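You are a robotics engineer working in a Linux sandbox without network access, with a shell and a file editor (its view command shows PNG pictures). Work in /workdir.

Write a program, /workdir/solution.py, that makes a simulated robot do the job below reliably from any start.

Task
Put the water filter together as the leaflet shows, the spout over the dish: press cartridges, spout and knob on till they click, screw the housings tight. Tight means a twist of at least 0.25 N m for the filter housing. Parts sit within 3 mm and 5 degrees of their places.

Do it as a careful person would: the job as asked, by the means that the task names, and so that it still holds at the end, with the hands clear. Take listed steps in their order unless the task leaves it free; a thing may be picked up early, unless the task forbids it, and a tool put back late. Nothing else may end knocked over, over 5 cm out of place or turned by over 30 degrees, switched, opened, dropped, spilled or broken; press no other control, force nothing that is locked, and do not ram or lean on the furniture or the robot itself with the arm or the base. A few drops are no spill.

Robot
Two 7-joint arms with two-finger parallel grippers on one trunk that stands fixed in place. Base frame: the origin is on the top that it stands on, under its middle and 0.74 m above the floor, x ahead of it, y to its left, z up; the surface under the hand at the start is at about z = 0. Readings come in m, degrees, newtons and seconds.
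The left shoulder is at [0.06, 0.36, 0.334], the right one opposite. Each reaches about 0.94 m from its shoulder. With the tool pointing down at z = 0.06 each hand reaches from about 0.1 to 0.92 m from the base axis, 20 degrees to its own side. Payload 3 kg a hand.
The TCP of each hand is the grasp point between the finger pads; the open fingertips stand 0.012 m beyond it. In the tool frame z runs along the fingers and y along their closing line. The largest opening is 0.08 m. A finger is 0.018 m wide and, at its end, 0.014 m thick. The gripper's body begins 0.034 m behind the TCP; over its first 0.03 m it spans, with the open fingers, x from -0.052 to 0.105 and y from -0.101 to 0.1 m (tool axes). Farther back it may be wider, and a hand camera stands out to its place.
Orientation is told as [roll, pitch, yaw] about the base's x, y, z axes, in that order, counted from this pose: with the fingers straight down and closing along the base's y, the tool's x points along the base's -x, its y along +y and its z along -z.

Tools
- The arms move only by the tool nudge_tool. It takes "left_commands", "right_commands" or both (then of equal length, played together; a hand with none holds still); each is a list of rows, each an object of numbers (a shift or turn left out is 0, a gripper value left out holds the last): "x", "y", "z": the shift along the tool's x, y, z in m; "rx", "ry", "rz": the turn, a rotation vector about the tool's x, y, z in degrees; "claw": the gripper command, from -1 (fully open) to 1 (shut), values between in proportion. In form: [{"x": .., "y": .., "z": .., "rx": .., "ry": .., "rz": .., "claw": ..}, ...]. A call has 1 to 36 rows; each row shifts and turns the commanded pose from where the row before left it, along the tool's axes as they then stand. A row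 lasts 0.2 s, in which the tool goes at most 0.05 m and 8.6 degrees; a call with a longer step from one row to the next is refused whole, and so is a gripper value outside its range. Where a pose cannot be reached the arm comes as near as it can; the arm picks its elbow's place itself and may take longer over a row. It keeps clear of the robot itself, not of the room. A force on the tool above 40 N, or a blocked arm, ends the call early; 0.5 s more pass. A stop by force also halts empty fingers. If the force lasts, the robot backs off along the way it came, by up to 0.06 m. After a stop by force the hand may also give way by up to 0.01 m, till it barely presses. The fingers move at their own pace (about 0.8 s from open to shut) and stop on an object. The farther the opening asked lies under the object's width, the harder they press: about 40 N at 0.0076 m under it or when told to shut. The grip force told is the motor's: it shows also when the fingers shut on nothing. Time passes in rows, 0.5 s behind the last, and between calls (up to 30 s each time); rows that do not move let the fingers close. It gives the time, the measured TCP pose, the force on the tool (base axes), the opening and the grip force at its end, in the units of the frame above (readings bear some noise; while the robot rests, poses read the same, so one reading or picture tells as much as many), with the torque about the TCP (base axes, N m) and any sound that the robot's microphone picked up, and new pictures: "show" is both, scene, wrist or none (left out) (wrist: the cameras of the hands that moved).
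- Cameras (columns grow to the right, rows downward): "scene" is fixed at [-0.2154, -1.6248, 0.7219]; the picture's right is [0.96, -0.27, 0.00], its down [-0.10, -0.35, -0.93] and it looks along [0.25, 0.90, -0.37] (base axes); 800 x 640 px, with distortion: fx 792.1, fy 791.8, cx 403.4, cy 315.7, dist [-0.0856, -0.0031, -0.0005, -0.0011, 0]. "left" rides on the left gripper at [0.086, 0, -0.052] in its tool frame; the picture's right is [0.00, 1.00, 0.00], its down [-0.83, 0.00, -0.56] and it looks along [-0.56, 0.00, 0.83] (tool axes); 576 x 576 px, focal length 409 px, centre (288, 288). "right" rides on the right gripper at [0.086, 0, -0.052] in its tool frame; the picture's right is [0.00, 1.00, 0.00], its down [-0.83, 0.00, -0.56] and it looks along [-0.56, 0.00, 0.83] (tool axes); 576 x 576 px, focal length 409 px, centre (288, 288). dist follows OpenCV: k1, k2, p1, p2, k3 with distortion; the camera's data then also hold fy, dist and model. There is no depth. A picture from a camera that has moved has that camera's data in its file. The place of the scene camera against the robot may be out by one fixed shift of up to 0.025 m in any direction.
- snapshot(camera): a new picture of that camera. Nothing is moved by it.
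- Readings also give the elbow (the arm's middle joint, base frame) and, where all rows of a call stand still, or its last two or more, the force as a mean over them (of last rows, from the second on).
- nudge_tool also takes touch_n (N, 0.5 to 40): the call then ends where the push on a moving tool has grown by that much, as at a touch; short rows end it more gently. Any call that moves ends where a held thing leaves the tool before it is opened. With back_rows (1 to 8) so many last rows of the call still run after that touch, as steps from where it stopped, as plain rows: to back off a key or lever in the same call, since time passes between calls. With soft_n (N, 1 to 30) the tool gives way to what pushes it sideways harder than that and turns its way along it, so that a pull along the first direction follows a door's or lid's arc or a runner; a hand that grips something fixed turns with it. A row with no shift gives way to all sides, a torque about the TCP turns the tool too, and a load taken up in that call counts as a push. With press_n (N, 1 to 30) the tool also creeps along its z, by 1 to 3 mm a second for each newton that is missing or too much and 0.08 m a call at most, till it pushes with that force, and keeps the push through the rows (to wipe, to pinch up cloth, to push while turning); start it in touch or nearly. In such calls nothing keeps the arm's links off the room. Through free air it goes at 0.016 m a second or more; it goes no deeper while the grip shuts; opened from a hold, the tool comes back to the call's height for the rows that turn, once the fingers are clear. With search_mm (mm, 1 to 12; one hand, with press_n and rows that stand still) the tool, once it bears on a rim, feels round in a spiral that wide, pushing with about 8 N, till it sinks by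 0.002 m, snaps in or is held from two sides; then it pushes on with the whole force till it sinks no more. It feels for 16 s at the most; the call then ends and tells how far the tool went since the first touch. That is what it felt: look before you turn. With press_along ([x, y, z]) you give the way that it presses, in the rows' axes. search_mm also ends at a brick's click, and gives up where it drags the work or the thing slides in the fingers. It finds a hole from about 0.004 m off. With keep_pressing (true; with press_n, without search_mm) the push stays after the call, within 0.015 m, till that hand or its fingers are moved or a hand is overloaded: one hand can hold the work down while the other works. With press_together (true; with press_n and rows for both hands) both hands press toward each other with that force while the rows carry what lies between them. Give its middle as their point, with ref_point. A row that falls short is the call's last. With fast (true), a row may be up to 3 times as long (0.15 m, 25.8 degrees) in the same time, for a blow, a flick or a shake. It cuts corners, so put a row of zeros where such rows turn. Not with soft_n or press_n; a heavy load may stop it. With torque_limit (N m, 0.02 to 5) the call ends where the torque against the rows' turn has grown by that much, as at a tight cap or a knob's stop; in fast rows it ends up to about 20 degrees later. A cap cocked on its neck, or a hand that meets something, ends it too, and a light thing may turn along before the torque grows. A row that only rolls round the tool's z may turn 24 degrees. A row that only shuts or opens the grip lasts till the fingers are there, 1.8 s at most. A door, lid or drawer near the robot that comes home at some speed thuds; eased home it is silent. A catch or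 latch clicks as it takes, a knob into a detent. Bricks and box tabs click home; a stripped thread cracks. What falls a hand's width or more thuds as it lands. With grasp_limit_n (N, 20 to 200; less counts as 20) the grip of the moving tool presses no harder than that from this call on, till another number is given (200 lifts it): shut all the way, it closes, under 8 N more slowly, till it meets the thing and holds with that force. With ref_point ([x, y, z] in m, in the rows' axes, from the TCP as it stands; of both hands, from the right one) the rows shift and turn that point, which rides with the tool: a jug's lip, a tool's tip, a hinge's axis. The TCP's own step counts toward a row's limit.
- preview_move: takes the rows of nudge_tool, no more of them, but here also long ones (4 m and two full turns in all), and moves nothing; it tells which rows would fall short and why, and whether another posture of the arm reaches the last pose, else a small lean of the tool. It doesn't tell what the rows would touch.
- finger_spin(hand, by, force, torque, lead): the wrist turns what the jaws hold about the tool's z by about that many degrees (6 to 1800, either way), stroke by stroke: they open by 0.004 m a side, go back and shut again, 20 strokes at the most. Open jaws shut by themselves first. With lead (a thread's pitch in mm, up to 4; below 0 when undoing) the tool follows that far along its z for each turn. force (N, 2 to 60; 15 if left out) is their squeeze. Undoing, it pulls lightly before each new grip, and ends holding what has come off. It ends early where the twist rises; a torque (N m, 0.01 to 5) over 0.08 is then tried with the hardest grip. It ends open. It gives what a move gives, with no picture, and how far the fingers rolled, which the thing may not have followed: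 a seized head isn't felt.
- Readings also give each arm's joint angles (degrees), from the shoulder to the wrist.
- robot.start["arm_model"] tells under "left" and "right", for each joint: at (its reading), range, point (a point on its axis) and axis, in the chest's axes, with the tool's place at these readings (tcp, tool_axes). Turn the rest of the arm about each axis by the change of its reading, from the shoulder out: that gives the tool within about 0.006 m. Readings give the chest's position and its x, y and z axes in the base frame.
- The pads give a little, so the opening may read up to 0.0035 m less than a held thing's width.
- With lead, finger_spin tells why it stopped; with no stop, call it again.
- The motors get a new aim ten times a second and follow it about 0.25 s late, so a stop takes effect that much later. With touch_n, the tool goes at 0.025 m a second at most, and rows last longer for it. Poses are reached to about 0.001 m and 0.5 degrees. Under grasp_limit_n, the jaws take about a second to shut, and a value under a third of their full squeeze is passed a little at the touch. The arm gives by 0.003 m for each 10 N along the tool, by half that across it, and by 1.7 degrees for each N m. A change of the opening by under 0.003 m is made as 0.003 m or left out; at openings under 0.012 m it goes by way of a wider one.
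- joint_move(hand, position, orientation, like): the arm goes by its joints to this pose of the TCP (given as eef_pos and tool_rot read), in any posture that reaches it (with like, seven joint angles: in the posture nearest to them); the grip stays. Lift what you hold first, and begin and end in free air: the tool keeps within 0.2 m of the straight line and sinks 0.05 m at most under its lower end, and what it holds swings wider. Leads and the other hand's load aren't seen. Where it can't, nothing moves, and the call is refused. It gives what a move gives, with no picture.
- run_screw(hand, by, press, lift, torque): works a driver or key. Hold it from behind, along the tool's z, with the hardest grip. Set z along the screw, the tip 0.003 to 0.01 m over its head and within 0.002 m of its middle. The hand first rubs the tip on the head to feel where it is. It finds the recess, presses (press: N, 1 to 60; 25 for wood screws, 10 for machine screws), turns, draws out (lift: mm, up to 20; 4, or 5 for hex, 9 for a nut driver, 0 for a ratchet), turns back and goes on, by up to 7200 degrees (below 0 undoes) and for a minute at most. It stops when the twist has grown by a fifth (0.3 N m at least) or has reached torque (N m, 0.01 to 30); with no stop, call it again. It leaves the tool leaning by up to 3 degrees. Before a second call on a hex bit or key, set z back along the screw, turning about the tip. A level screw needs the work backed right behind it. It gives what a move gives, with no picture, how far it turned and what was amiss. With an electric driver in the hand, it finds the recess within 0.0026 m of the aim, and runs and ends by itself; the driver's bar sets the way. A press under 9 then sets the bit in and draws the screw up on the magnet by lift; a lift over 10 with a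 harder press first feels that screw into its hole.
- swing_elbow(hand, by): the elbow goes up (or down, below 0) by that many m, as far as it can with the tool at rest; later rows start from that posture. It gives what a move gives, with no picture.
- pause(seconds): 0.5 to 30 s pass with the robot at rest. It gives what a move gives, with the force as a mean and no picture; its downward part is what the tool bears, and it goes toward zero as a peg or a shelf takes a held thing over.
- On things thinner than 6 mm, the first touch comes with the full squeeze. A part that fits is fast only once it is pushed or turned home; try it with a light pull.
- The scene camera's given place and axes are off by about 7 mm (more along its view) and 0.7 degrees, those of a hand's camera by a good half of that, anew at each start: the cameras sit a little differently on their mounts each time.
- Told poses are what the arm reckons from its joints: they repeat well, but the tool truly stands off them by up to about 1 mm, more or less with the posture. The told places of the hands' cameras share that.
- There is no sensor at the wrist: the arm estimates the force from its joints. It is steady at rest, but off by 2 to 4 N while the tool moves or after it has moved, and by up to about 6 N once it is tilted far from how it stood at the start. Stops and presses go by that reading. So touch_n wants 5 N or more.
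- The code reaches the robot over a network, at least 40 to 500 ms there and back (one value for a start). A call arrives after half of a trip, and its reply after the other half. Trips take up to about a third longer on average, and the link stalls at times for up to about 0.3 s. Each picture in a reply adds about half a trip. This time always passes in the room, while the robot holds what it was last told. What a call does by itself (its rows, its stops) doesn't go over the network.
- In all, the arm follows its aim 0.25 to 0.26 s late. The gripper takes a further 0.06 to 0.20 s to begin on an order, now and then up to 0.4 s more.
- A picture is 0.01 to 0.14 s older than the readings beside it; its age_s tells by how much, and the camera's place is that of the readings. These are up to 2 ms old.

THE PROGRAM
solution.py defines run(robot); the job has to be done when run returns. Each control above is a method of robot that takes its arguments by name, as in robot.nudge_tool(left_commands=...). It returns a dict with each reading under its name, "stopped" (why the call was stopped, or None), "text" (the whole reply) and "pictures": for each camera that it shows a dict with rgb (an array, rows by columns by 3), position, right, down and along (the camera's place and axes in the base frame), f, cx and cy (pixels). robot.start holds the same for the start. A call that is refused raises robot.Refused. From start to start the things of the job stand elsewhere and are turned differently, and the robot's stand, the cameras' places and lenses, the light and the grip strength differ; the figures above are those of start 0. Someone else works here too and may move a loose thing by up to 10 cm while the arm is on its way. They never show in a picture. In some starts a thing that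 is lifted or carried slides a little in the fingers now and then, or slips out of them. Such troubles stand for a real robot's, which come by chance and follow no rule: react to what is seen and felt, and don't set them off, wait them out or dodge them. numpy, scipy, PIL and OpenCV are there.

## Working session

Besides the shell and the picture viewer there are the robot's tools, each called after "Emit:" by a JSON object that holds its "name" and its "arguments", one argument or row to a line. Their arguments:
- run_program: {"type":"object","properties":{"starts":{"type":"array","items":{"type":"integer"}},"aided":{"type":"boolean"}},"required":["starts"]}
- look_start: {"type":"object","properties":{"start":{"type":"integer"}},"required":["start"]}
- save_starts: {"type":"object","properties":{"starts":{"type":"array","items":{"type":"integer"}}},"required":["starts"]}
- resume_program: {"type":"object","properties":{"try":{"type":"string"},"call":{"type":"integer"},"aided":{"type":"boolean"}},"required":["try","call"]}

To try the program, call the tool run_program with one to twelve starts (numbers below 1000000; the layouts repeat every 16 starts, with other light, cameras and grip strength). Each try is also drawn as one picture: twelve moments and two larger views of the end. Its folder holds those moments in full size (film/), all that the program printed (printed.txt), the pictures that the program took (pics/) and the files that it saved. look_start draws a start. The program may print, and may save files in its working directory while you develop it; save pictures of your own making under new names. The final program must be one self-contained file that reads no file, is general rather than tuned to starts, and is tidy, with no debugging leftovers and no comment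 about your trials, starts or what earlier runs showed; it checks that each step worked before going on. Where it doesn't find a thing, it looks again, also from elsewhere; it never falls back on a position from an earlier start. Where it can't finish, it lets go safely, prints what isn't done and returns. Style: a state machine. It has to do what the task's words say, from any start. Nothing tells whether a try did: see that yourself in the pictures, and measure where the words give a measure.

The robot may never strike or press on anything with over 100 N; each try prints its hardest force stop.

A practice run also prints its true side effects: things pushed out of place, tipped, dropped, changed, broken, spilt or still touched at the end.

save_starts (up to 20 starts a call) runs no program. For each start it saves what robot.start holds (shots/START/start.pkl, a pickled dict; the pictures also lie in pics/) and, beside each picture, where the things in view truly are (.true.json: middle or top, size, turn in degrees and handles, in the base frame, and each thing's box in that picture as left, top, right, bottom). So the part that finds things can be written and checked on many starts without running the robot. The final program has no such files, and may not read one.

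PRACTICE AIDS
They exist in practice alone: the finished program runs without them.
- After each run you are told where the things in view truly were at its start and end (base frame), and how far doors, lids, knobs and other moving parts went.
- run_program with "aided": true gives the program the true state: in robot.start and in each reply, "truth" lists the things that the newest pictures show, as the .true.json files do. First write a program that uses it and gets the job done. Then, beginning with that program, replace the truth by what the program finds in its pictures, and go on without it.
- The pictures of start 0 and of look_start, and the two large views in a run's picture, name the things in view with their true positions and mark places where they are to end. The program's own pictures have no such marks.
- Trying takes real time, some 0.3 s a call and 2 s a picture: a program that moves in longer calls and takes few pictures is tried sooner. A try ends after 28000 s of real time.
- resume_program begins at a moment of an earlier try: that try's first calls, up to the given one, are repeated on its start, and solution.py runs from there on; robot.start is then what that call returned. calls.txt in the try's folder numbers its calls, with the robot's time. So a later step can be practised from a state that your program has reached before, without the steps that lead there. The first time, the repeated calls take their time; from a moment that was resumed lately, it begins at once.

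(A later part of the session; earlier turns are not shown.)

View /workdir/v/a.png

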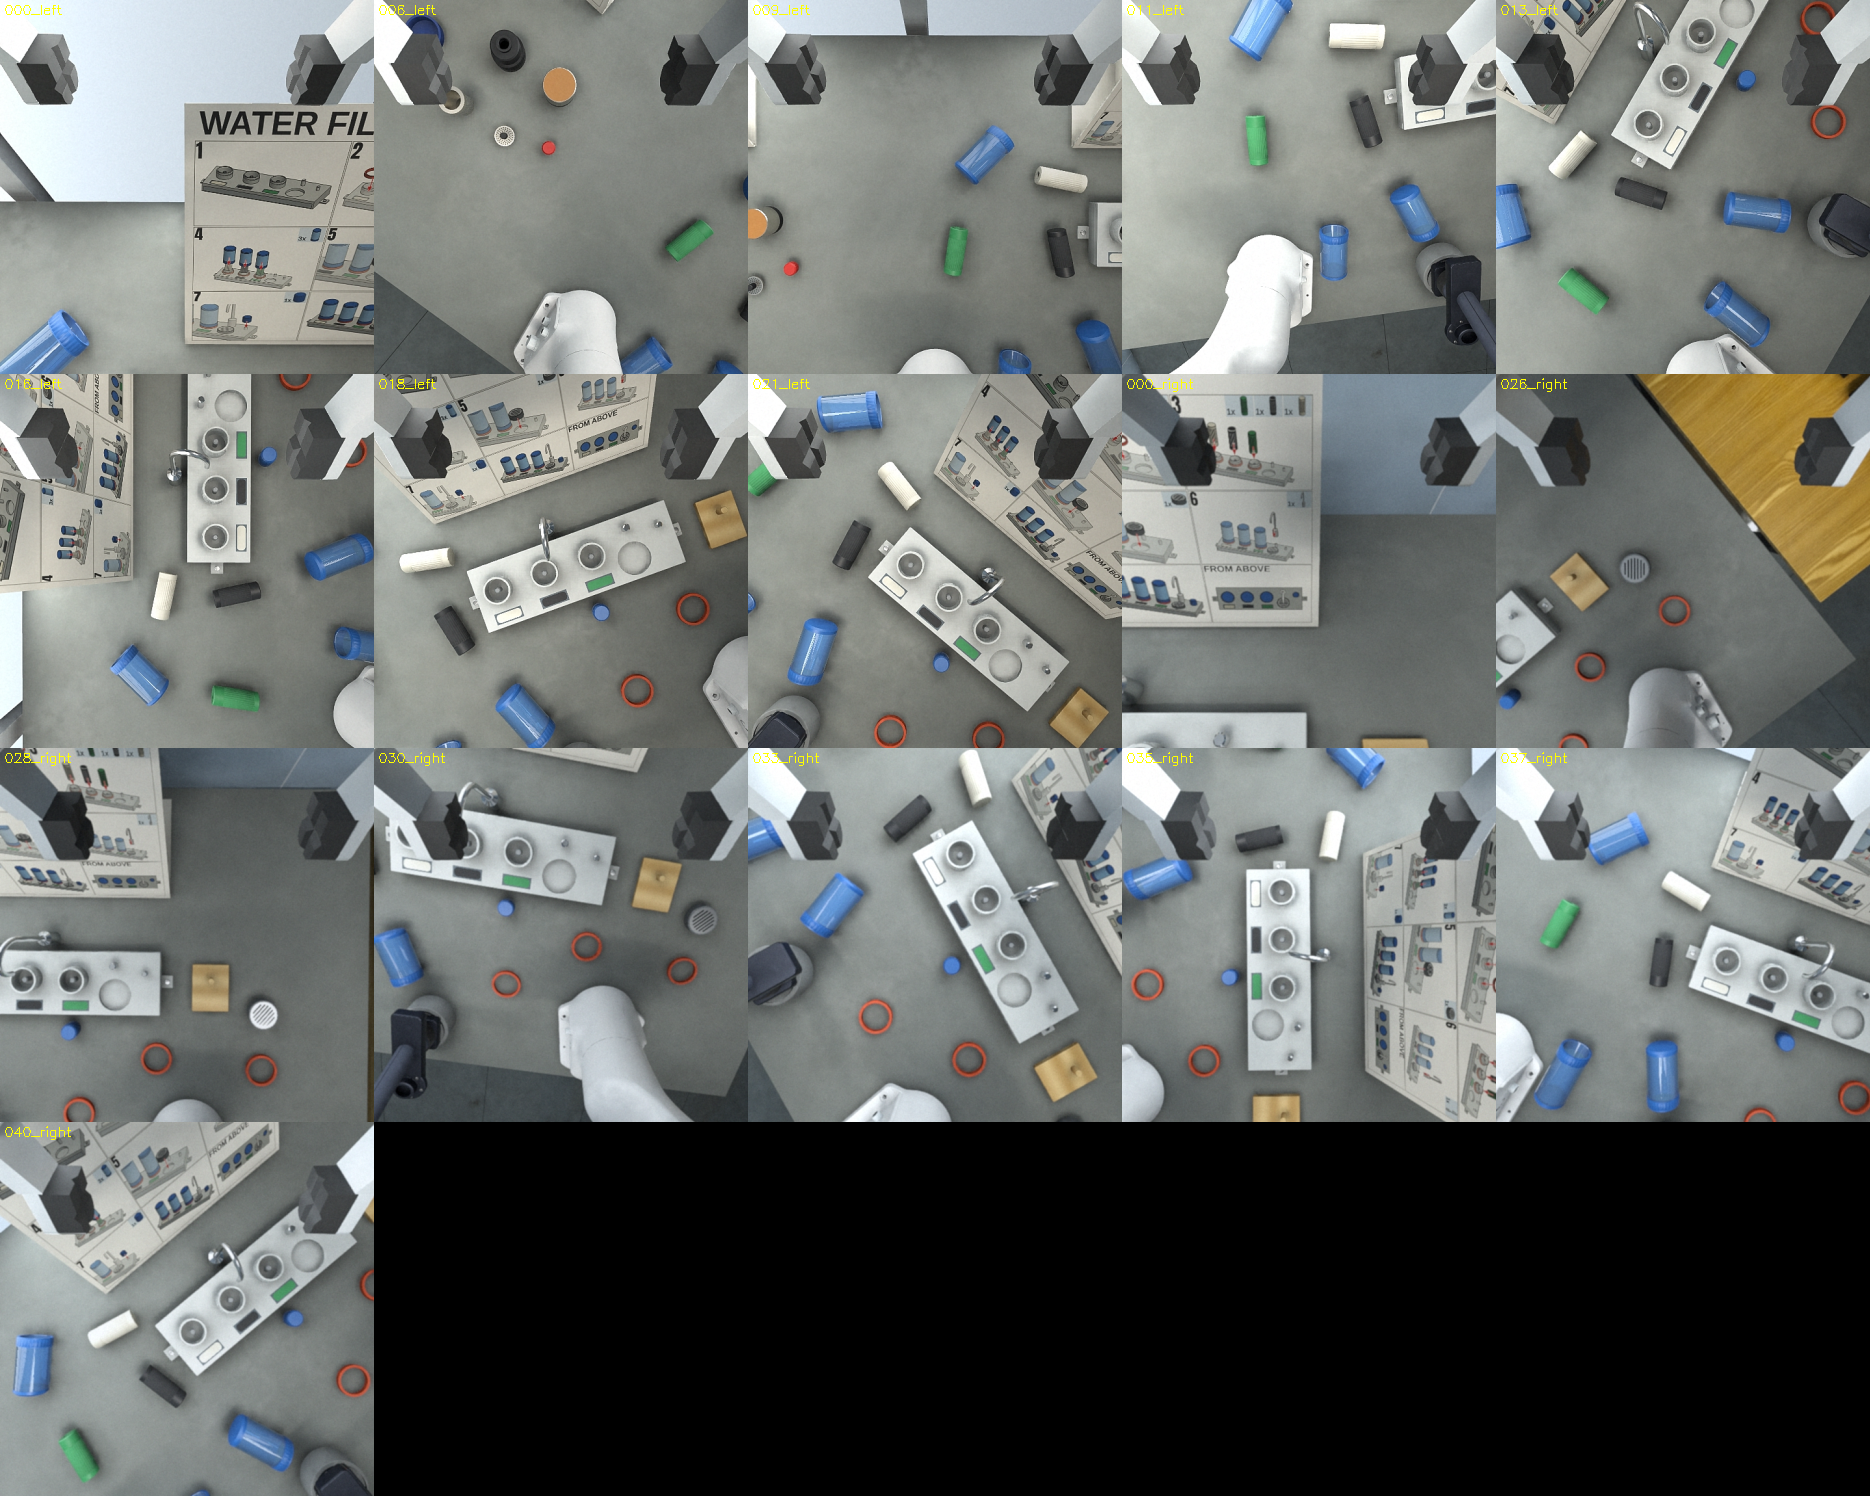

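Emit:
{"name": "run_program", "arguments": {
  "starts": [18,19,20,21,22,23,24],
  "aided": true
}}

```text
start 18: the program ran to its end; ended at 54 s after 35 calls; force stops 0; side effects: none; picture: runs/016_start18/film.png
truly, at the start (base frame, m): seal ring middle [0.295, 0.059, 0.004], turned -179.0 degrees; seal ring middle [0.207, 0.16, 0.004], turned -176.0 degrees; seal ring middle [0.285, -0.042, 0.004], turned 69.0 degrees; drip dish middle [0.227, -0.223, 0.01], turned 39.0 degrees; sediment cartridge middle [0.393, 0.419, 0.017], turned -68.0 degrees; filter housing middle [0.344, 0.264, 0.028], turned 43.0 degrees; carbon cartridge middle [0.492, 0.195, 0.017], turned 86.0 degrees; filter housing middle [0.192, 0.27, 0.028], turned 107.0 degrees; mineral cartridge middle [0.499, 0.04, 0.017], turned 158.0 degrees; filter housing middle [0.596, 0.344, 0.028], turned 89.0 degrees; spout middle [0.36, -0.396, 0.009], turned 144.0 degrees; tap knob middle [0.594, -0.237, 0.013], turned -81.0 degrees; spout rest middle [0.406, -0.293, 0.014], turned -91.0 degrees; leaflet middle [0.659, 0.042, 0.133], turned -88.0 degrees
truly, at the end (base frame, m): seal ring middle [0.295, 0.059, 0.004], turned -179.0 degrees; seal ring middle [0.207, 0.16, 0.004], turned -176.0 degrees; seal ring middle [0.285, -0.042, 0.004], turned 69.0 degrees; drip dish middle [0.227, -0.223, 0.01], turned 39.0 degrees; sediment cartridge middle [0.393, 0.419, 0.017], turned -68.0 degrees; filter housing middle [0.344, 0.264, 0.028], turned 43.0 degrees; carbon cartridge middle [0.492, 0.195, 0.017], turned 86.0 degrees; filter housing middle [0.192, 0.27, 0.028], turned 107.0 degrees; mineral cartridge middle [0.499, 0.04, 0.017], turned 158.0 degrees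; filter housing middle [0.596, 0.344, 0.028], turned 89.0 degrees; spout middle [0.36, -0.396, 0.009], turned 144.0 degrees; tap knob middle [0.594, -0.237, 0.013], turned -81.0 degrees
err [ 0.3 -0.4  0.2] None 
right rows 5 dq [ 0.1 -0.1  0.  -0.1 -0.  -0.   0.1] q [  0.  14.  -0. -81.   0.  95.   0.] err [-0.3  0.4  0.6] None 
right rows 13 dq [-0.4  0.4  0.5  0.2  0.2 -0.1  0. ] q [ -28.  -32.  -27. -127.  -14.   98.    1.] err [0.8 0.4 0.3] None 
left rows 8 dq [-0.3  0.2  0.2  0.1  0.  -0.2 -0.2] q [  26.   -3.   19. -111.    4.   65.    4.] err [0.1 0.  0.1] None 
left rows 8 dq [-0.4 -0.4  0.3 -0.5  0.2  0.2  0.2] q [   4.   -0.   -4. -103.    0.   68.    0.] err [-1.9 -0.1  0.2] None 
left rows 4 dq [-0.1  0.3  0.2  0.4 -0.1  0.  -0.2] q [  -5.   -1.  -13. -111.   -8.   58.   -9.] err [ 1.7 -0.6  0.4] None 
left rows 7 dq [-0.3  0.2  0.1 -0.1  0.2  0.1 -0.1] q [ -24.   -8.  -30. -116.    1.   75.    8.] err [-0.6 -0.4 -1. ] None 
left rows 4 dq [-0.2 -0.2  0.3 -0.2 -0.2 -0.  -0.2] q [-24.   6. -30. -97.  23.  74.  36.] err [-0.5  0.6  0.7] None 
left rows 9 dq [-0.4  0.3  0.6  0.5 -0.4 -0.4 -0.1] q [-31.  32. -24. -63.  -7.  64. -36.] err [ 0.1 -0.3 -0.5] None 
left rows 8 dq [-0.4  0.   0.3 -0.   0.1  0.1  0.3] q [ -16.   -5.  -13. -115.  -33.   95.  -61.] err [ 0.4  1.  -0.3] None 
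left rows 8 dq [ 0.3  0.  -0.3  0.1 -0.2  0.   0.1] q [  -2.    0.    2. -102.   -0.   68.    0.] err [ 0.3 -0.3  0.3] None 
left rows 10 dq [ 0.5  0.6 -0.6  0.2 -0.5  0.1  0.4] q [  24.  -32.   29. -127.   15.   98.   -2.] err [ 2.9 -0.1  0.1] None 
right rows 6 dq [-0.3 -0.4  0.2 -0.3 -0.3  0.4 -0.3] q [ -20.   -4.  -24. -111.   -4.   66.   -4.] err [-1.5 -0.7  0.2] None 
right rows 8 dq [-0.1  0.3  0.1  0.2 -0.1 -0.2 -0.1] q [   1.    0.   -1. -102.   -0.   68.   -0.] err [ 0.9  0.1 -0.8] None 
right rows 4 dq [-0.2  0.2  0.   0.2  0.1  0.1 -0.1] q [  10.   -1.    8. -111.    8.   59.    9.] err [ 1.9 -0.1 -0.5] None 
right rows 7 dq [ 0.  -0.   0.1 -0.1 -0.1  0.1  0.5] q [  28.   -7.   26. -116.   -1.   75.   -7.] err [-0.7  0.8 -0.8] None 
right rows 4 dq [-0.   0.   0.   0.  -0.  -0.1 -0.1] q [ 28.   6.  26. -97. -23.  74. -36.] err [ 0.3 -0.   0.6] None 
right rows 9 dq [ 0.1 -0.1 -0.4  0.   0.4 -0.1  0.1] q [ 34.  32.  20. -64.   9.  65.  35.] err [-0.2  0.3  0.3] None 
right rows 8 dq [ 0.1  0.  -0.1 -0.1 -0.1  0.  -0.1] q [  20.   -5.   10. -115.   33.   95.   62.] err [ 0.2 -0.9 -0.8] None 
right rows 8 dq [-0.6  0.2  0.7  0.1 -0.  -0.1 -0.1] q [   6.    0.   -6. -102.    0.   68.   -0.] err [ 0.3  0.6 -0.3] None 
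right rows 10 dq [ 0.6  0.  -0.3 -0.   0.  -0.   0.2] q [ -19.  -34.  -33. -127.  -18.   97.    5.] err [ 2.1  1.2 -1.2] None

start 19: the program ran to its end; ended at 61 s after 35 calls; force stops 0; side effects: none; picture: runs/016_start19/film.png
truly, at the start (base frame, m): seal ring middle [0.505, -0.182, 0.004], turned 110.0 degrees; seal ring middle [0.128, 0.105, 0.004], turned -111.0 degrees; seal ring middle [0.181, -0.097, 0.004], turned -127.0 degrees; drip dish middle [0.297, -0.396, 0.01], turned -145.0 degrees; sediment cartridge middle [0.161, -0.001, 0.017], turned -155.0 degrees; filter housing middle [0.34, 0.287, 0.028], turned 91.0 degrees; carbon cartridge middle [0.299, 0.125, 0.017], turned -32.0 degrees; filter housing middle [0.439, 0.203, 0.028], turned -131.0 degrees; mineral cartridge middle [0.31, -0.03, 0.017], turned -127.0 degrees; filter housing middle [0.217, 0.304, 0.028], turned 61.0 degrees; spout middle [0.301, -0.184, 0.009], turned 98.0 degrees; tap knob middle [0.103, -0.225, 0.013], turned -44.0 degrees; spout rest middle [0.4, -0.35, 0.014], turned -90.0 degrees; leaflet middle [0.674, -0.083, 0.133], turned -91.0 degrees
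truly, at the end (base frame, m): seal ring middle [0.505, -0.182, 0.004], turned 110.0 degrees; seal ring middle [0.128, 0.105, 0.004], turned -111.0 degrees; seal ring middle [0.181, -0.097, 0.004], turned -127.0 degrees; drip dish middle [0.297, -0.396, 0.01], turned -145.0 degrees; sediment cartridge middle [0.161, -0.001, 0.017], turned -155.0 degrees; filter housing middle [0.34, 0.287, 0.028], turned 91.0 degrees; carbon cartridge middle [0.299, 0.125, 0.017], turned -32.0 degrees; filter housing middle [0.439, 0.203, 0.028], turned -131.0 degrees; mineral cartridge middle [0.31, -0.03, 0.017], turned -127.0 degrees; filter housing middle [0.217, 0.304, 0.028], turned 61.0 degrees; spout middle [0.301, -0.184, 0.009], turned 98.0 degrees; tap knob middle [0.103, -0.225, 0.013], turned -44.0 degrees
-0.5 -0.2  0.1] None 
right rows 4 dq [-0.  -0.1 -0.  -0.1  0.  -0.  -0. ] q [   2.   -9.   -0. -110.    0.  101.    2.] err [-0.3 -0.2  0.8] None 
right rows 12 dq [-0.6  0.3  0.6  0.   0.4  0.2 -0.1] q [ -26.  -32.  -28. -127.  -15.   98.    2.] err [ 0.7  0.4 -0.3] None 
left rows 13 dq [ 0.3  0.2 -0.2  0.3 -0.2 -0.3  0.4] q [  19.   -3.   25. -111.    4.   65.    4.] err [0.1 0.6 1.2] None 
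left rows 8 dq [ 0.1  0.6 -0.4  0.2  0.3 -0.1 -0.5] q [  -3.    1.    2. -102.    0.   68.   -0.] err [ 1.1 -1.3 -3.1] None 
left rows 4 dq [-0.  -0.5 -0.2 -0.4  0.2  0.5  0.2] q [ -12.   -1.   -7. -112.   -8.   59.   -9.] err [-1.  -0.  -0.3] None 
left rows 7 dq [ 0.1  0.  -0.1  0.2 -0.1 -0.2  0. ] q [ -29.   -7.  -25. -116.    1.   75.    7.] err [ 0.2 -0.2  0.9] None 
left rows 4 dq [ 0.2  0.   0.1  0.  -0.2  0.1  0.1] q [-29.   6. -25. -97.  22.  74.  36.] err [ 1.   0.7 -0.5] None 
left rows 9 dq [-0.4  0.5  0.2  0.9 -0.  -0.7 -0.1] q [-35.  32. -19. -63.  -9.  64. -35.] err [-0.5 -0.5  0.2] None 
left rows 8 dq [ 0.  -0.2  0.1 -0.4 -0.4  0.4  0.2] q [ -21.   -5.   -9. -115.  -33.   96.  -62.] err [-0.1  0.4 -0.3] None 
left rows 8 dq [ 0.8  0.1 -0.8  0.3 -0.1  0.2  0.2] q [  -7.    0.    7. -102.   -0.   68.    0.] err [ 1.9 -0.2  0.4] None 
left rows 10 dq [-0.9  0.2  0.3  0.4  0.2 -0.1  0.1] q [  18.  -34.   33. -126.   18.   97.   -5.] err [2.8 0.4 1.1] None 
right rows 6 dq [-0.4 -0.2  0.3 -0.2 -0.3  0.  -0.2] q [ -19.   -4.  -26. -111.   -4.   66.   -4.] err [-2.1 -0.3 -0.1] None 
right rows 8 dq [-0.2  0.1  0.3  0.2  0.1 -0.2 -0.2] q [   3.    0.   -2. -102.    0.   68.   -0.] err [-0.   1.   0.2] None 
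right rows 4 dq [-0.2  0.1  0.1 -0.1 -0.1  0.1  0.1] q [  12.   -1.    7. -111.    8.   59.    9.] err [ 0.7 -0.9 -1. ] None 
right rows 7 dq [-0.1 -0.1  0.1 -0.1 -0.1  0.2  0.1] q [  29.   -7.   25. -116.   -1.   75.   -7.] err [-0.2  0.4 -0.1] None 
right rows 4 dq [-0.2 -0.  -0.  -0.   0.2  0.   0.1] q [ 29.   6.  25. -97. -22.  74. -36.] err [ 0.2 -0.4 -0.3] None 
right rows 9 dq [ 0.4  0.3 -0.3  0.6 -0.2 -0.6  0.3] q [ 35.  32.  18. -63.   9.  64.  35.] err [-0.8  0.1  0.2] None 
right rows 8 dq [-0.1 -0.1  0.  -0.3  0.5  0.3 -0.7] q [  21.   -5.    9. -115.   33.   96.   61.] err [ 0.  -0.2 -1.4] None 
right rows 8 dq [-0.7  0.3  0.9  0.7 -0.1 -0.3  0.2] q [   7.    0.   -7. -102.   -0.   68.    0.] err [1.5 0.9 1.3] None 
right rows 10 dq [ 1.9 -0.3 -1.2  0.2 -1.  -0.2  0.7] q [ -17.  -35.  -34. -127.  -19.   96.    6.] err [ 1.3 -0.7 -0.3] None

start 20: the program ran to its end; ended at 50 s after 35 calls; force stops 0; side effects: none; picture: runs/016_start20/film.png
truly, at the start (base frame, m): seal ring middle [0.455, 0.068, 0.004], turned 106.0 degrees; seal ring middle [0.185, 0.001, 0.004], turned -14.0 degrees; seal ring middle [0.076, -0.098, 0.004], turned -83.0 degrees; drip dish middle [0.197, -0.262, 0.01], turned -144.0 degrees; sediment cartridge middle [0.055, 0.145, 0.017], turned 159.0 degrees; filter housing middle [0.509, 0.282, 0.028], turned -11.0 degrees; carbon cartridge middle [0.368, 0.273, 0.017], turned 86.0 degrees; filter housing middle [0.242, 0.378, 0.028], turned -42.0 degrees; mineral cartridge middle [0.215, 0.109, 0.017], turned -16.0 degrees; filter housing middle [0.254, 0.257, 0.028], turned 151.0 degrees; spout middle [0.071, -0.201, 0.009], turned -19.0 degrees; tap knob middle [0.259, -0.062, 0.013], turned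 118.0 degrees; leaflet middle [0.621, -0.026, 0.133], turned -88.0 degrees; spout rest middle [0.35, -0.3, 0.014], turned -90.0 degrees
truly, at the end (base frame, m): seal ring middle [0.455, 0.068, 0.004], turned 106.0 degrees; seal ring middle [0.185, 0.001, 0.004], turned -14.0 degrees; seal ring middle [0.076, -0.098, 0.004], turned -83.0 degrees; drip dish middle [0.197, -0.262, 0.01], turned -144.0 degrees; sediment cartridge middle [0.055, 0.145, 0.017], turned 159.0 degrees; filter housing middle [0.509, 0.282, 0.028], turned -11.0 degrees; carbon cartridge middle [0.368, 0.273, 0.017], turned 86.0 degrees; filter housing middle [0.242, 0.378, 0.028], turned -42.0 degrees; mineral cartridge middle [0.215, 0.109, 0.017], turned -16.0 degrees; filter housing middle [0.254, 0.257, 0.028], turned 151.0 degrees; spout middle [0.071, -0.201, 0.009], turned -19.0 degrees; tap knob middle [0.259, -0.062, 0.013], turned 118.0 degrees
[-0.8 -0.1  0.6] None 
right rows 3 dq [-0.2 -0.   0.2  0.1  0.  -0.1 -0. ] q [  17.   -2.    5. -102.    0.  100.   21.] err [ 0.2 -0.1  0.6] None 
right rows 15 dq [ 0.2  0.1 -0.   0.1 -0.1 -0.2  0.1] q [ -15.  -36.  -36. -127.  -20.   96.    7.] err [1.  0.5 0. ] None 
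left rows 8 dq [-0.3  0.2  0.1  0.2  0.  -0.2 -0.2] q [  25.   -3.   19. -111.    4.   65.    4.] err [ 1.3 -0.5  0.3] None 
left rows 8 dq [-0.4 -0.2  0.1 -0.1  0.3  0.2  0. ] q [   3.   -0.   -4. -102.    0.   68.    0.] err [ 0.1 -0.9  0.2] None 
left rows 4 dq [ 0.  -0.4  0.3 -0.3 -0.3 -0.   0.1] q [  -6.   -1.  -12. -111.   -8.   58.   -9.] err [-1.2  0.7  1.3] None 
left rows 7 dq [-0.2  0.   0.2  0.1  0.1 -0.2  0.1] q [ -24.   -8.  -30. -116.    0.   75.    8.] err [-0.1 -0.1  0.6] None 
left rows 4 dq [-0.2 -0.1  0.2 -0.2 -0.   0.  -0.2] q [-24.   6. -30. -97.  23.  74.  36.] err [-0.6  0.3 -1.2] None 
left rows 9 dq [-0.4  0.2  0.6  0.6 -0.5 -0.4  0.1] q [-32.  32. -23. -63.  -8.  64. -36.] err [-0.1 -0.5  1.9] None 
left rows 8 dq [-0.3  0.   0.4 -0.3 -0.1  0.1  0.4] q [ -16.   -5.  -13. -115.  -33.   95.  -61.] err [ 0.   0.8 -1.4] None 
left rows 8 dq [ 0.2 -0.1 -0.4  0.2  0.3  0.2 -0.1] q [  -3.    0.    3. -102.    0.   68.   -0.] err [ 1.  -0.5  1. ] None 
left rows 10 dq [ 0.9  0.3 -0.6 -0.1 -0.4 -0.1  0.3] q [  24.  -33.   30. -127.   16.   97.   -3.] err [-1.3  0.  -0.8] None 
right rows 6 dq [-1.  -0.3  0.8 -0.2  0.2  0.2 -0.2] q [  -6.   -4.  -38. -111.   -4.   66.   -3.] err [-1.4 -0.8  0.2] None 
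right rows 8 dq [-1.3  0.   1.5 -0.1 -0.2 -0.   0.1] q [  14.    0.  -14. -102.   -0.   68.    0.] err [-0.9  0.9 -1. ] None 
right rows 4 dq [-0.7 -0.   0.5  0.2 -0.1 -0.  -0.4] q [  23.   -1.   -4. -111.    8.   58.    9.] err [ 0.8 -0.8  0.7] None 
right rows 7 dq [-0.7  0.3  0.6  0.3 -0.1 -0.2 -0.1] q [  40.   -7.   15. -116.   -2.   75.   -6.] err [0.6 1.1 0. ] None 
right rows 4 dq [-0.6 -0.2  0.5 -0.1  0.1  0.   0.1] q [ 39.   5.  14. -97. -22.  75. -37.] err [-0.6 -0.6  0.5] None 
right rows 9 dq [ 2.2  0.1 -3.2  0.3  1.2 -0.5 -0.3] q [ 43.  31.   5. -63.  14.  63.  32.] err [ 0.1  0.2 -0.6] None 
right rows 8 dq [-1.   0.1  0.9 -0.   0.3 -0.  -0.2] q [  33.   -5.   -4. -115.   32.   96.   62.] err [ 0.8  0.1 -0.9] None 
right rows 8 dq [-2.   0.6  2.   0.8 -0.  -0.1 -0.5] q [  18.    1.  -18. -101.    0.   68.   -0.] err [3.1 0.3 0.3] None 
right rows 10 dq [ 1.9 -1.4 -1.1 -0.1 -1.3 -0.4  1.1] q [  -7.  -40.  -41. -126.  -25.   94.   11.] err [-0.9 -0.1  0. ] None

start 21: the program ran to its end; ended at 49 s after 35 calls; force stops 0; side effects: none; picture: runs/016_start21/film.png
truly, at the start (base frame, m): seal ring middle [0.498, 0.157, 0.004], turned -51.0 degrees; seal ring middle [0.293, 0.161, 0.004], turned -117.0 degrees; seal ring middle [0.175, 0.141, 0.004], turned -146.0 degrees; drip dish middle [0.137, -0.073, 0.01], turned -70.0 degrees; sediment cartridge middle [0.28, 0.314, 0.017], turned -104.0 degrees; filter housing middle [0.599, 0.479, 0.028], turned -50.0 degrees; carbon cartridge middle [0.375, 0.545, 0.017], turned -100.0 degrees; filter housing middle [0.214, 0.435, 0.028], turned 31.0 degrees; mineral cartridge middle [0.19, 0.316, 0.017], turned -125.0 degrees; filter housing middle [0.489, 0.37, 0.028],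 turned 6.0 degrees; spout middle [0.231, -0.092, 0.009], turned -104.0 degrees; tap knob middle [0.523, 0.043, 0.013], turned 17.0 degrees; leaflet middle [0.669, 0.14, 0.133], turned -90.0 degrees; spout rest middle [0.4, -0.15, 0.014], turned -90.0 degrees
truly, at the end (base frame, m): seal ring middle [0.498, 0.157, 0.004], turned -51.0 degrees; seal ring middle [0.293, 0.161, 0.004], turned -117.0 degrees; seal ring middle [0.175, 0.141, 0.004], turned -146.0 degrees; drip dish middle [0.137, -0.073, 0.01], turned -70.0 degrees; sediment cartridge middle [0.28, 0.314, 0.017], turned -104.0 degrees; filter housing middle [0.599, 0.479, 0.028], turned -50.0 degrees; carbon cartridge middle [0.375, 0.545, 0.017], turned -100.0 degrees; filter housing middle [0.214, 0.435, 0.028], turned 31.0 degrees; mineral cartridge middle [0.19, 0.316, 0.017], turned -125.0 degrees; filter housing middle [0.489, 0.37, 0.028], turned 6.0 degrees; spout middle [0.231, -0.092, 0.009], turned -104.0 degrees; tap knob middle [0.523, 0.043, 0.013], turned 17.0 degrees
.] err [-0.9 -0.4  0.5] None 
right rows 4 dq [-0.5 -0.2  0.5 -0.2 -0.1  0.1  0.1] q [ 33.  10.   5. -87.  -1.  97.  38.] err [-0.7 -0.3  0.1] None 
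right rows 18 dq [-0.2 -0.   0.2 -0.1  0.   0.1  0.2] q [  -2.  -43.  -44. -126.  -28.   92.   15.] err [ 0.3  0.8 -0.3] None 
left rows 8 dq [-0.8  0.1  0.9  0.2 -0.  -0.2 -0.1] q [  39.   -3.    6. -111.    4.   65.    5.] err [-0.1  0.6  0.3] None 
left rows 8 dq [-1.5  0.   1.3 -0.  -0.   0.1  0. ] q [  15.    0.  -16. -102.    0.   68.    0.] err [ 0.1 -1.8 -0.4] None 
left rows 4 dq [-0.7 -0.1  0.7 -0.2  0.1  0.  -0.2] q [   6.   -1.  -24. -111.   -8.   58.   -9.] err [-0.9  0.9 -0.5] None 
left rows 7 dq [ 4.1 -0.6 -3.7  0.1 -0.5 -0.   0.8] q [  -8.  -10.  -45. -116.   -1.   75.   10.] err [ 0.  -0.9  1. ] None 
left rows 4 dq [-0.9 -0.2  1.3 -0.  -0.2  0.1  0.3] q [-10.   8. -46. -97.  24.  73.  34.] err [ 0.8  0.9 -0.5] None 
left rows 9 dq [-1.  -0.1  1.6  0.4 -0.5 -0.3  0.3] q [-24.  34. -36. -63.  -2.  65. -40.] err [ 0.1 -0.3  0.7] None 
left rows 8 dq [-1.3 -0.   1.4 -0.3 -0.1  0.2  0.2] q [  -3.   -6.  -25. -115.  -34.   95.  -61.] err [-0.2  0.6 -0.6] None 
left rows 8 dq [-1.   0.   0.9 -0.  -0.1  0.1 -0.2] q [   9.    0.   -9. -102.   -0.   68.   -0.] err [-0.1 -0.5 -0.3] None 
left rows 10 dq [ 2.7  0.8 -1.9  0.3 -1.5  0.3  1.5] q [  37.  -29.   20. -127.    9.   99.    3.] err [0.9 1.2 0. ] None 
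right rows 6 dq [-0.3  0.1  0.2  0.1  0.1 -0.3 -0. ] q [  15.   -6.  -58. -111.   -6.   65.   -1.] err [-0.1  0.1  1. ] None 
right rows 8 dq [-3.1  0.2  3.3  0.1 -0.1 -0.2 -0.3] q [  33.    0.  -32. -102.   -0.   68.   -0.] err [-0.3  1.4 -0.7] None 
right rows 4 dq [-1.5 -0.5  1.3 -0.7 -0.   0.7  0. ] q [  40.   -2.  -22. -112.    8.   59.   10.] err [-0.5 -2.  -1.7] None 
right rows 7 dq [ 5.3  0.1 -4.9  0.2 -0.5 -0.3  0.4] q [  64.   -7.   -8. -116.   -3.   75.   -4.] err [-0.5  0.8  0.2] None 
right rows 4 dq [-1.5 -0.2  1.5 -0.2 -0.  -0.   0.2] q [ 61.   5.  -9. -97. -20.  75. -38.] err [ 0.1 -1.5 -0.3] None 
right rows 9 dq [ 0.7  0.2 -1.3  0.4  0.8 -0.3 -0.2] q [ 57.  31. -16. -62.  23.  61.  26.] err [0.8 0.  0.9] None 
right rows 8 dq [-2.2 -0.1  2.2 -0.2  0.2  0.1 -0.4] q [  54.   -6.  -24. -115.   30.   97.   64.] err [-1.3  0.2  0. ] None 
right rows 8 dq [-4.1 -0.1  4.4  0.3 -0.2 -0.1  0.7] q [  37.    0.  -37. -102.   -0.   68.    1.] err [0.2 0.9 1.7] None 
right rows 10 dq [ 2.3 -1.3 -1.3  0.6 -1.  -1.3  1. ] q [   9.  -50.  -49. -124.  -35.   86.   21.] err [-0.3 -1.5 -1.9] None

start 22: the program ran to its end; ended at 54 s after 35 calls; force stops 0; side effects: none; picture: runs/016_start22/film.png
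truly, at the start (base frame, m): seal ring middle [0.323, -0.049, 0.004], turned 76.0 degrees; seal ring middle [0.514, 0.056, 0.004], turned -74.0 degrees; seal ring middle [0.313, -0.148, 0.004], turned -108.0 degrees; drip dish middle [0.208, -0.142, 0.01], turned 104.0 degrees; sediment cartridge middle [0.282, 0.064, 0.017], turned 86.0 degrees; filter housing middle [0.155, 0.123, 0.027], turned 84.0 degrees; carbon cartridge middle [0.307, 0.316, 0.017], turned -10.0 degrees; filter housing middle [0.145, 0.221, 0.028], turned 31.0 degrees; mineral cartridge middle [0.365, 0.202, 0.017], turned 17.0 degrees; filter housing middle [0.514, 0.202, 0.028], turned -5.0 degrees; spout middle [0.52, -0.15, 0.009], turned 99.0 degrees; tap knob middle [0.333, -0.26, 0.013], turned 35.0 degrees; leaflet middle [0.669, -0.06, 0.133], turned -90.0 degrees; spout rest middle [0.4, -0.35, 0.014], turned -90.0 degrees
truly, at the end (base frame, m): seal ring middle [0.323, -0.049, 0.004], turned 76.0 degrees; seal ring middle [0.514, 0.056, 0.004], turned -74.0 degrees; seal ring middle [0.313, -0.148, 0.004], turned -108.0 degrees; drip dish middle [0.208, -0.142, 0.01], turned 104.0 degrees; sediment cartridge middle [0.282, 0.064, 0.017], turned 86.0 degrees; filter housing middle [0.155, 0.123, 0.027], turned 84.0 degrees; carbon cartridge middle [0.307, 0.316, 0.017], turned -10.0 degrees; filter housing middle [0.145, 0.221, 0.028], turned 31.0 degrees; mineral cartridge middle [0.365, 0.202, 0.017], turned 17.0 degrees; filter housing middle [0.514, 0.202, 0.028], turned -5.0 degrees; spout middle [0.52, -0.15, 0.009], turned 99.0 degrees; tap knob middle [0.333, -0.26, 0.013], turned 35.0 degrees
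err [0.1 0.6 0.4] None 
right rows 5 dq [-0.1 -0.3  0.  -0.4  0.   0.2 -0.1] q [ 16.  19.   7. -74.  -2.  93.  23.] err [-0.7 -0.3 -0.3] None 
right rows 17 dq [-0.3  0.2  0.2  0.1  0.3 -0.1 -0.2] q [ -19.  -34.  -33. -127.  -18.   96.    5.] err [ 0.9  0.6 -0.2] None 
left rows 8 dq [ 0.5  0.2 -0.5  0.1 -0.  -0.2 -0.2] q [  18.   -3.   26. -111.    4.   65.    3.] err [-0.   0.3 -0.1] None 
left rows 8 dq [ 0.4 -0.3 -0.4 -0.3  0.1  0.1  0.2] q [  -4.   -0.    4. -102.    0.   68.    0.] err [-1.2  0.6  0.7] None 
left rows 4 dq [ 0.2  0.  -0.2  0.1  0.   0.3 -0.1] q [ -12.   -1.   -6. -111.   -8.   59.   -9.] err [ 1.4 -1.1 -0.6] None 
left rows 7 dq [ 0.1  0.  -0.2  0.1 -0.2 -0.3  0.1] q [ -30.   -7.  -24. -116.    1.   75.    7.] err [-0.7 -0.2  1. ] None 
left rows 4 dq [ 0.2 -0.2 -0.1 -0.2 -0.1  0.1 -0.2] q [-30.   6. -24. -97.  22.  74.  36.] err [-0.8  0.5 -0.1] None 
left rows 9 dq [-0.3  0.3  0.1  0.6 -0.  -0.5 -0.2] q [-35.  32. -18. -63. -10.  64. -35.] err [-0.9 -0.8  1. ] None 
left rows 8 dq [ 0.1 -0.1  0.  -0.3 -0.2  0.3  0.5] q [ -21.   -5.   -8. -115.  -33.   96.  -61.] err [ 0.3  0.7 -1. ] None 
left rows 8 dq [ 0.8  0.1 -0.9  0.2  0.1 -0.1  0.1] q [  -7.    0.    7. -102.    0.   68.    0.] err [ 0.6 -0.8  0.4] None 
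left rows 10 dq [-1.8 -0.8  1.3 -0.1  1.2 -0.5 -1.1] q [  17.  -35.   35. -127.   20.   96.   -6.] err [-1.3 -0.4 -1.2] None 
right rows 6 dq [-1.  -0.3  0.6 -0.2 -0.1  0.2  0. ] q [ -10.   -4.  -34. -111.   -5.   66.   -3.] err [-1.8 -1.   0.1] None 
right rows 8 dq [-0.8  0.1  1.1 -0.2 -0.1 -0.  -0.2] q [  10.    0.  -10. -102.   -0.   68.   -0.] err [-0.4  1.3 -1.6] None 
right rows 4 dq [-0.5 -0.1  0.3 -0.1  0.1 -0.   0.1] q [  19.   -1.   -0. -111.    8.   58.    9.] err [-0.1 -0.5  0. ] None 
right rows 7 dq [-0.5  0.4  0.4  0.5 -0.3 -0.3 -0.1] q [  36.   -7.   18. -115.   -2.   75.   -6.] err [1.8 0.5 0.4] None 
right rows 4 dq [-0.4 -0.1  0.3 -0.2  0.   0.2  0.1] q [ 35.   6.  18. -97. -22.  75. -37.] err [ 0.3 -1.  -0.5] None 
right rows 9 dq [ 2.1 -0.2 -3.1 -0.   1.2 -0.1 -0.6] q [ 41.  31.   9. -64.  13.  64.  33.] err [-0.4  0.5  0.4] None 
right rows 8 dq [-0.8  0.2  0.6  0.1  0.5 -0.3 -0.3] q [  30.   -5.   -0. -115.   32.   95.   62.] err [-0.3  0.9 -0.4] None 
right rows 8 dq [-1.5 -0.3  1.5 -0.3  0.1  0.2 -0.3] q [  15.   -0.  -15. -102.    0.   68.   -0.] err [-0.6 -0.6  0.6] None 
right rows 10 dq [ 1.5 -1.2 -0.7  0.3 -0.9 -1.   1.2] q [ -10.  -39.  -39. -126.  -23.   94.   10.] err [-2.1  0.7  3.6] None

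start 23: the program ran to its end; ended at 54 s after 35 calls; force stops 0; side effects: none; picture: runs/016_start23/film.png
truly, at the start (base frame, m): seal ring middle [0.508, -0.092, 0.004], turned 140.0 degrees; seal ring middle [0.257, -0.168, 0.004], turned -98.0 degrees; seal ring middle [0.189, -0.264, 0.004], turned 82.0 degrees; drip dish middle [0.27, -0.415, 0.01], turned -18.0 degrees; sediment cartridge middle [0.34, 0.233, 0.017], turned -30.0 degrees; filter housing middle [0.309, 0.042, 0.028], turned -111.0 degrees; carbon cartridge middle [0.408, 0.355, 0.017], turned -97.0 degrees; filter housing middle [0.279, 0.385, 0.028], turned -48.0 degrees; mineral cartridge middle [0.194, 0.213, 0.017], turned -155.0 degrees; filter housing middle [0.466, 0.188, 0.028], turned 145.0 degrees; spout middle [0.464, -0.286, 0.014], turned 108.0 degrees; tap knob middle [0.33, -0.118, 0.013], turned -88.0 degrees; leaflet middle [0.677, 0.007, 0.133], turned -90.0 degrees; spout rest middle [0.4, -0.35, 0.014], turned -90.0 degrees
truly, at the end (base frame, m): seal ring middle [0.508, -0.092, 0.004], turned 140.0 degrees; seal ring middle [0.257, -0.168, 0.004], turned -98.0 degrees; seal ring middle [0.189, -0.264, 0.004], turned 82.0 degrees; drip dish middle [0.27, -0.415, 0.01], turned -18.0 degrees; sediment cartridge middle [0.34, 0.233, 0.017], turned -30.0 degrees; filter housing middle [0.309, 0.042, 0.028], turned -111.0 degrees; carbon cartridge middle [0.408, 0.355, 0.017], turned -97.0 degrees; filter housing middle [0.279, 0.385, 0.028], turned -48.0 degrees; mineral cartridge middle [0.194, 0.213, 0.017], turned -155.0 degrees; filter housing middle [0.466, 0.188, 0.028], turned 145.0 degrees; spout middle [0.464, -0.286,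 0.014], turned 108.0 degrees; tap knob middle [0.33, -0.118, 0.013], turned -88.0 degrees; tea basket middle [0.3, 0.85, 0.031], turned -90.0 degrees
  0.5] None 
right rows 5 dq [-0.2 -0.1  0.1  0.1  0.1 -0.1 -0.1] q [   4.   -2.    1. -102.    0.  100.    5.] err [-0.2 -0.3  0.7] None 
right rows 13 dq [-0.8  0.   0.4 -0.2  0.4 -0.  -0.3] q [ -25.  -33.  -29. -127.  -15.   98.    2.] err [-1.7  0.5 -0.6] None 
left rows 12 dq [ 0.9  0.  -0.9  0.  -0.2  0.1  0.2] q [  15.   -4.   29. -111.    4.   66.    4.] err [ 0.8 -0.3 -0.3] None 
left rows 8 dq [ 0.6  0.3 -0.6  0.3  0.  -0.2  0.2] q [  -6.    0.    6. -102.    0.   68.    0.] err [ 0.8 -0.7 -0.3] None 
left rows 4 dq [ 0.3  0.1 -0.1 -0.   0.1 -0.1 -0.3] q [ -15.   -1.   -3. -111.   -8.   58.  -10.] err [ 0.5  2.2 -0.8] None 
left rows 7 dq [ 0.2 -0.2 -0.4 -0.   0.2  0.1  0.2] q [ -33.   -7.  -22. -116.    1.   75.    7.] err [-0.8 -0.3  0.8] None 
left rows 4 dq [ 0.4 -0.1 -0.1 -0.  -0.3  0.3  0.3] q [-32.   6. -22. -97.  22.  75.  37.] err [ 0.8  0.2 -0.6] None 
left rows 9 dq [-0.2  0.2  0.1  0.3  0.2 -0.2 -0.7] q [-36.  31. -16. -63. -10.  64. -35.] err [ 0.6  0.2 -0.6] None 
left rows 8 dq [ 0.4  0.1 -0.2 -0.1 -0.2 -0.1  0.7] q [ -23.   -5.   -6. -115.  -33.   95.  -61.] err [ 0.8  0.9 -1.6] None 
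left rows 8 dq [ 0.9 -0.3 -1.  -0.2  0.   0.1 -0.4] q [  -9.   -0.    9. -102.    0.   68.   -0.] err [-1.2 -1.3  0.7] None 
left rows 10 dq [-2.6 -0.9  1.8  0.2  1.2 -0.8 -1. ] q [  14.  -36.   36. -127.   20.   95.   -7.] err [-0.5 -0.2 -0.4] None 
right rows 6 dq [-0.4  0.1  0.3  0.1  0.1 -0.2  0. ] q [ -18.   -4.  -26. -111.   -4.   65.   -4.] err [-0.1  0.2  0. ] None 
right rows 8 dq [-0.5 -0.1  0.4 -0.1 -0.3  0.1 -0.1] q [   3.    0.   -4. -102.   -0.   68.   -0.] err [-0.5 -1.4 -0.3] None 
right rows 4 dq [-0.2  0.1  0.1  0.2  0.2  0.2 -0.1] q [  12.   -1.    6. -111.    8.   59.    9.] err [ 1.1  0.9 -0.5] None 
right rows 7 dq [-0.1  0.1  0.2  0.1  0.1 -0.2 -0.2] q [  30.   -7.   24. -116.   -1.   75.   -7.] err [-0.7  0.3  0.3] None 
right rows 4 dq [-0.   0.2  0.3  0.3 -0.3 -0.4  0.5] q [ 30.   6.  24. -97. -23.  74. -36.] err [-0.2  0.7  0.5] None 
right rows 9 dq [ 0.1 -0.2 -0.1 -0.2  0.2  0.  -0.2] q [ 35.  31.  18. -64.  10.  65.  34.] err [-1.2 -0.2  0.4] None 
right rows 8 dq [-0.1  0.1 -0.  -0.   0.1 -0.1 -0.1] q [  21.   -5.    8. -115.   33.   95.   62.] err [ 0.4 -0.6 -0.8] None 
right rows 8 dq [-0.8  0.   0.8  0.2 -0.  -0.1  0. ] q [   7.    0.   -7. -102.    0.   68.    0.] err [ 0.2 -0.1  0.9] None 
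right rows 10 dq [ 2.1 -1.  -1.6 -0.1 -1.  -0.4  0.9] q [ -16.  -36.  -35. -127.  -19.   96.    6.] err [-1.5  0.3 -1.7] None

start 24: the program ran to its end; ended at 50 s after 35 calls; force stops 0; side effects: none; picture: runs/016_start24/film.png
truly, at the start (base frame, m): seal ring middle [0.5, -0.196, 0.004], turned 17.0 degrees; seal ring middle [0.232, -0.12, 0.004], turned 38.0 degrees; seal ring middle [0.204, -0.015, 0.004], turned 6.0 degrees; sediment cartridge middle [0.494, -0.039, 0.017], turned 100.0 degrees; filter housing middle [0.272, 0.125, 0.028], turned 32.0 degrees; carbon cartridge middle [0.484, 0.073, 0.017], turned 11.0 degrees; filter housing middle [0.439, 0.143, 0.028], turned 10.0 degrees; filter housing middle [0.409, 0.256, 0.028], turned -81.0 degrees; spout middle [0.392, -0.521, 0.009], turned -150.0 degrees; tap knob middle [0.318, 0.003, 0.013], turned -37.0 degrees; leaflet middle [0.666, -0.103, 0.133], turned -89.0 degrees; spout rest middle [0.324, -0.426, 0.014], turned -114.0 degrees
truly, at the end (base frame, m): seal ring middle [0.5, -0.196, 0.004], turned 17.0 degrees; seal ring middle [0.232, -0.12, 0.004], turned 38.0 degrees; seal ring middle [0.204, -0.015, 0.004], turned 6.0 degrees; sediment cartridge middle [0.494, -0.039, 0.017], turned 100.0 degrees; filter housing middle [0.272, 0.125, 0.028], turned 32.0 degrees; carbon cartridge middle [0.484, 0.073, 0.017], turned 11.0 degrees; filter housing middle [0.439, 0.143, 0.028], turned 10.0 degrees; mineral cartridge middle [0.119, 0.143, 0.017], turned 24.0 degrees; filter housing middle [0.409, 0.256, 0.028], turned -81.0 degrees; spout middle [0.392, -0.521, 0.009], turned -150.0 degrees; tap knob middle [0.318, 0.003, 0.013], turned -37.0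 degrees; tea basket middle [0.3, 0.8, 0.031], turned -90.0 degrees
3 -0.3  0.1] None 
right rows 4 dq [ 0.  -0.1  0.  -0.2  0.   0.  -0. ] q [   0.   -9.   -0. -110.    0.  101.   -0.] err [-0.5 -0.1  0.1] None 
right rows 11 dq [-0.4  0.2  0.3  0.   0.5  0.1 -0. ] q [ -28.  -32.  -27. -127.  -14.   98.    1.] err [ 1.9  0.4 -0.1] None 
left rows 13 dq [ 1.6 -0.2 -1.6 -0.1  0.2  0.2 -0. ] q [  11.   -4.   33. -111.    5.   66.    3.] err [-0.3  0.5  0.7] None 
left rows 8 dq [ 1.   0.3 -0.7  0.4 -0.3 -0.4  0.4] q [  -9.    0.   10. -102.   -0.   68.    0.] err [0.6 0.8 0.6] None 
left rows 4 dq [ 0.3 -0.3 -0.5 -0.2  0.2  0.4  0. ] q [ -18.   -1.   -0. -111.   -8.   59.   -9.] err [-0.1 -0.5 -0.5] None 
left rows 7 dq [ 0.4 -0.  -0.5  0.   0.   0.   0.1] q [ -36.   -7.  -19. -116.    1.   75.    6.] err [-0.4 -0.3 -0.3] None 
left rows 4 dq [ 0.3  0.3 -0.3  0.4 -0.1 -0.5 -0.1] q [-35.   6. -19. -96.  22.  74.  37.] err [1.  0.5 0.3] None 
left rows 9 dq [-2.1 -0.6  3.1 -0.5 -1.2  0.2  0.7] q [-40.  30. -10. -64. -13.  64. -33.] err [-1.2 -0.4 -0.1] None 
left rows 8 dq [ 0.7  0.1 -0.5 -0.1 -0.2 -0.   0.1] q [ -29.   -5.   -0. -115.  -32.   96.  -62.] err [ 0.6  1.1 -0.9] None 
left rows 8 dq [ 1.5 -0.  -1.6  0.1  0.   0.1  0.4] q [ -15.    0.   14. -102.    0.   68.    0.] err [ 1.3 -1.   0.5] None 
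left rows 10 dq [-1.5 -1.2  0.7 -0.1  1.1 -0.5 -1.4] q [  10.  -39.   39. -127.   23.   95.  -10.] err [-0.6 -1.2  1.8] None 
right rows 6 dq [-0.4  0.   0.4 -0.1 -0.3 -0.1 -0.3] q [ -20.   -4.  -24. -111.   -4.   65.   -4.] err [-1.6 -0.6 -0.6] None 
right rows 8 dq [-0.2 -0.1  0.2 -0.2 -0.2  0.2  0.2] q [   1.    0.   -1. -102.   -0.   68.    0.] err [-0.  -0.1 -0.4] None 
right rows 4 dq [-0.  -0.2  0.1  0.  -0.  -0.2  0.1] q [  10.   -1.    8. -111.    8.   58.    9.] err [-0.5 -0.2  1.4] None 
right rows 7 dq [ 0.  -0.2  0.1 -0.2 -0.   0.1 -0.3] q [  28.   -8.   26. -116.   -1.   75.   -7.] err [-0.9 -0.1  0.3] None 
right rows 4 dq [-0.2 -0.1 -0.2 -0.   0.3  0.1  0. ] q [ 28.   6.  26. -97. -22.  74. -36.] err [ 1.5 -1.  -0.2] None 
right rows 9 dq [ 0.3 -0.1 -0.3 -0.2  0.2  0.1 -0. ] q [ 34.  31.  20. -64.   9.  65.  35.] err [-0.5  0.3  0. ] None 
right rows 8 dq [ 0.   0.4 -0.1  0.5 -0.1 -0.4 -0.1] q [  20.   -5.   10. -114.   33.   95.   62.] err [ 1.1  0.7 -0.1] None 
right rows 8 dq [-0.6 -0.5  0.5 -0.5  0.1  0.2  0.4] q [   6.   -0.   -6. -103.    0.   68.    0.] err [-1.6 -0.4  0.7] None 
right rows 10 dq [ 0.5  0.4 -0.2  0.5  0.1 -0.1 -0.4] q [ -19.  -34.  -33. -126.  -18.   97.    4.] err [ 2.8 -0.7  0.7] None
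```

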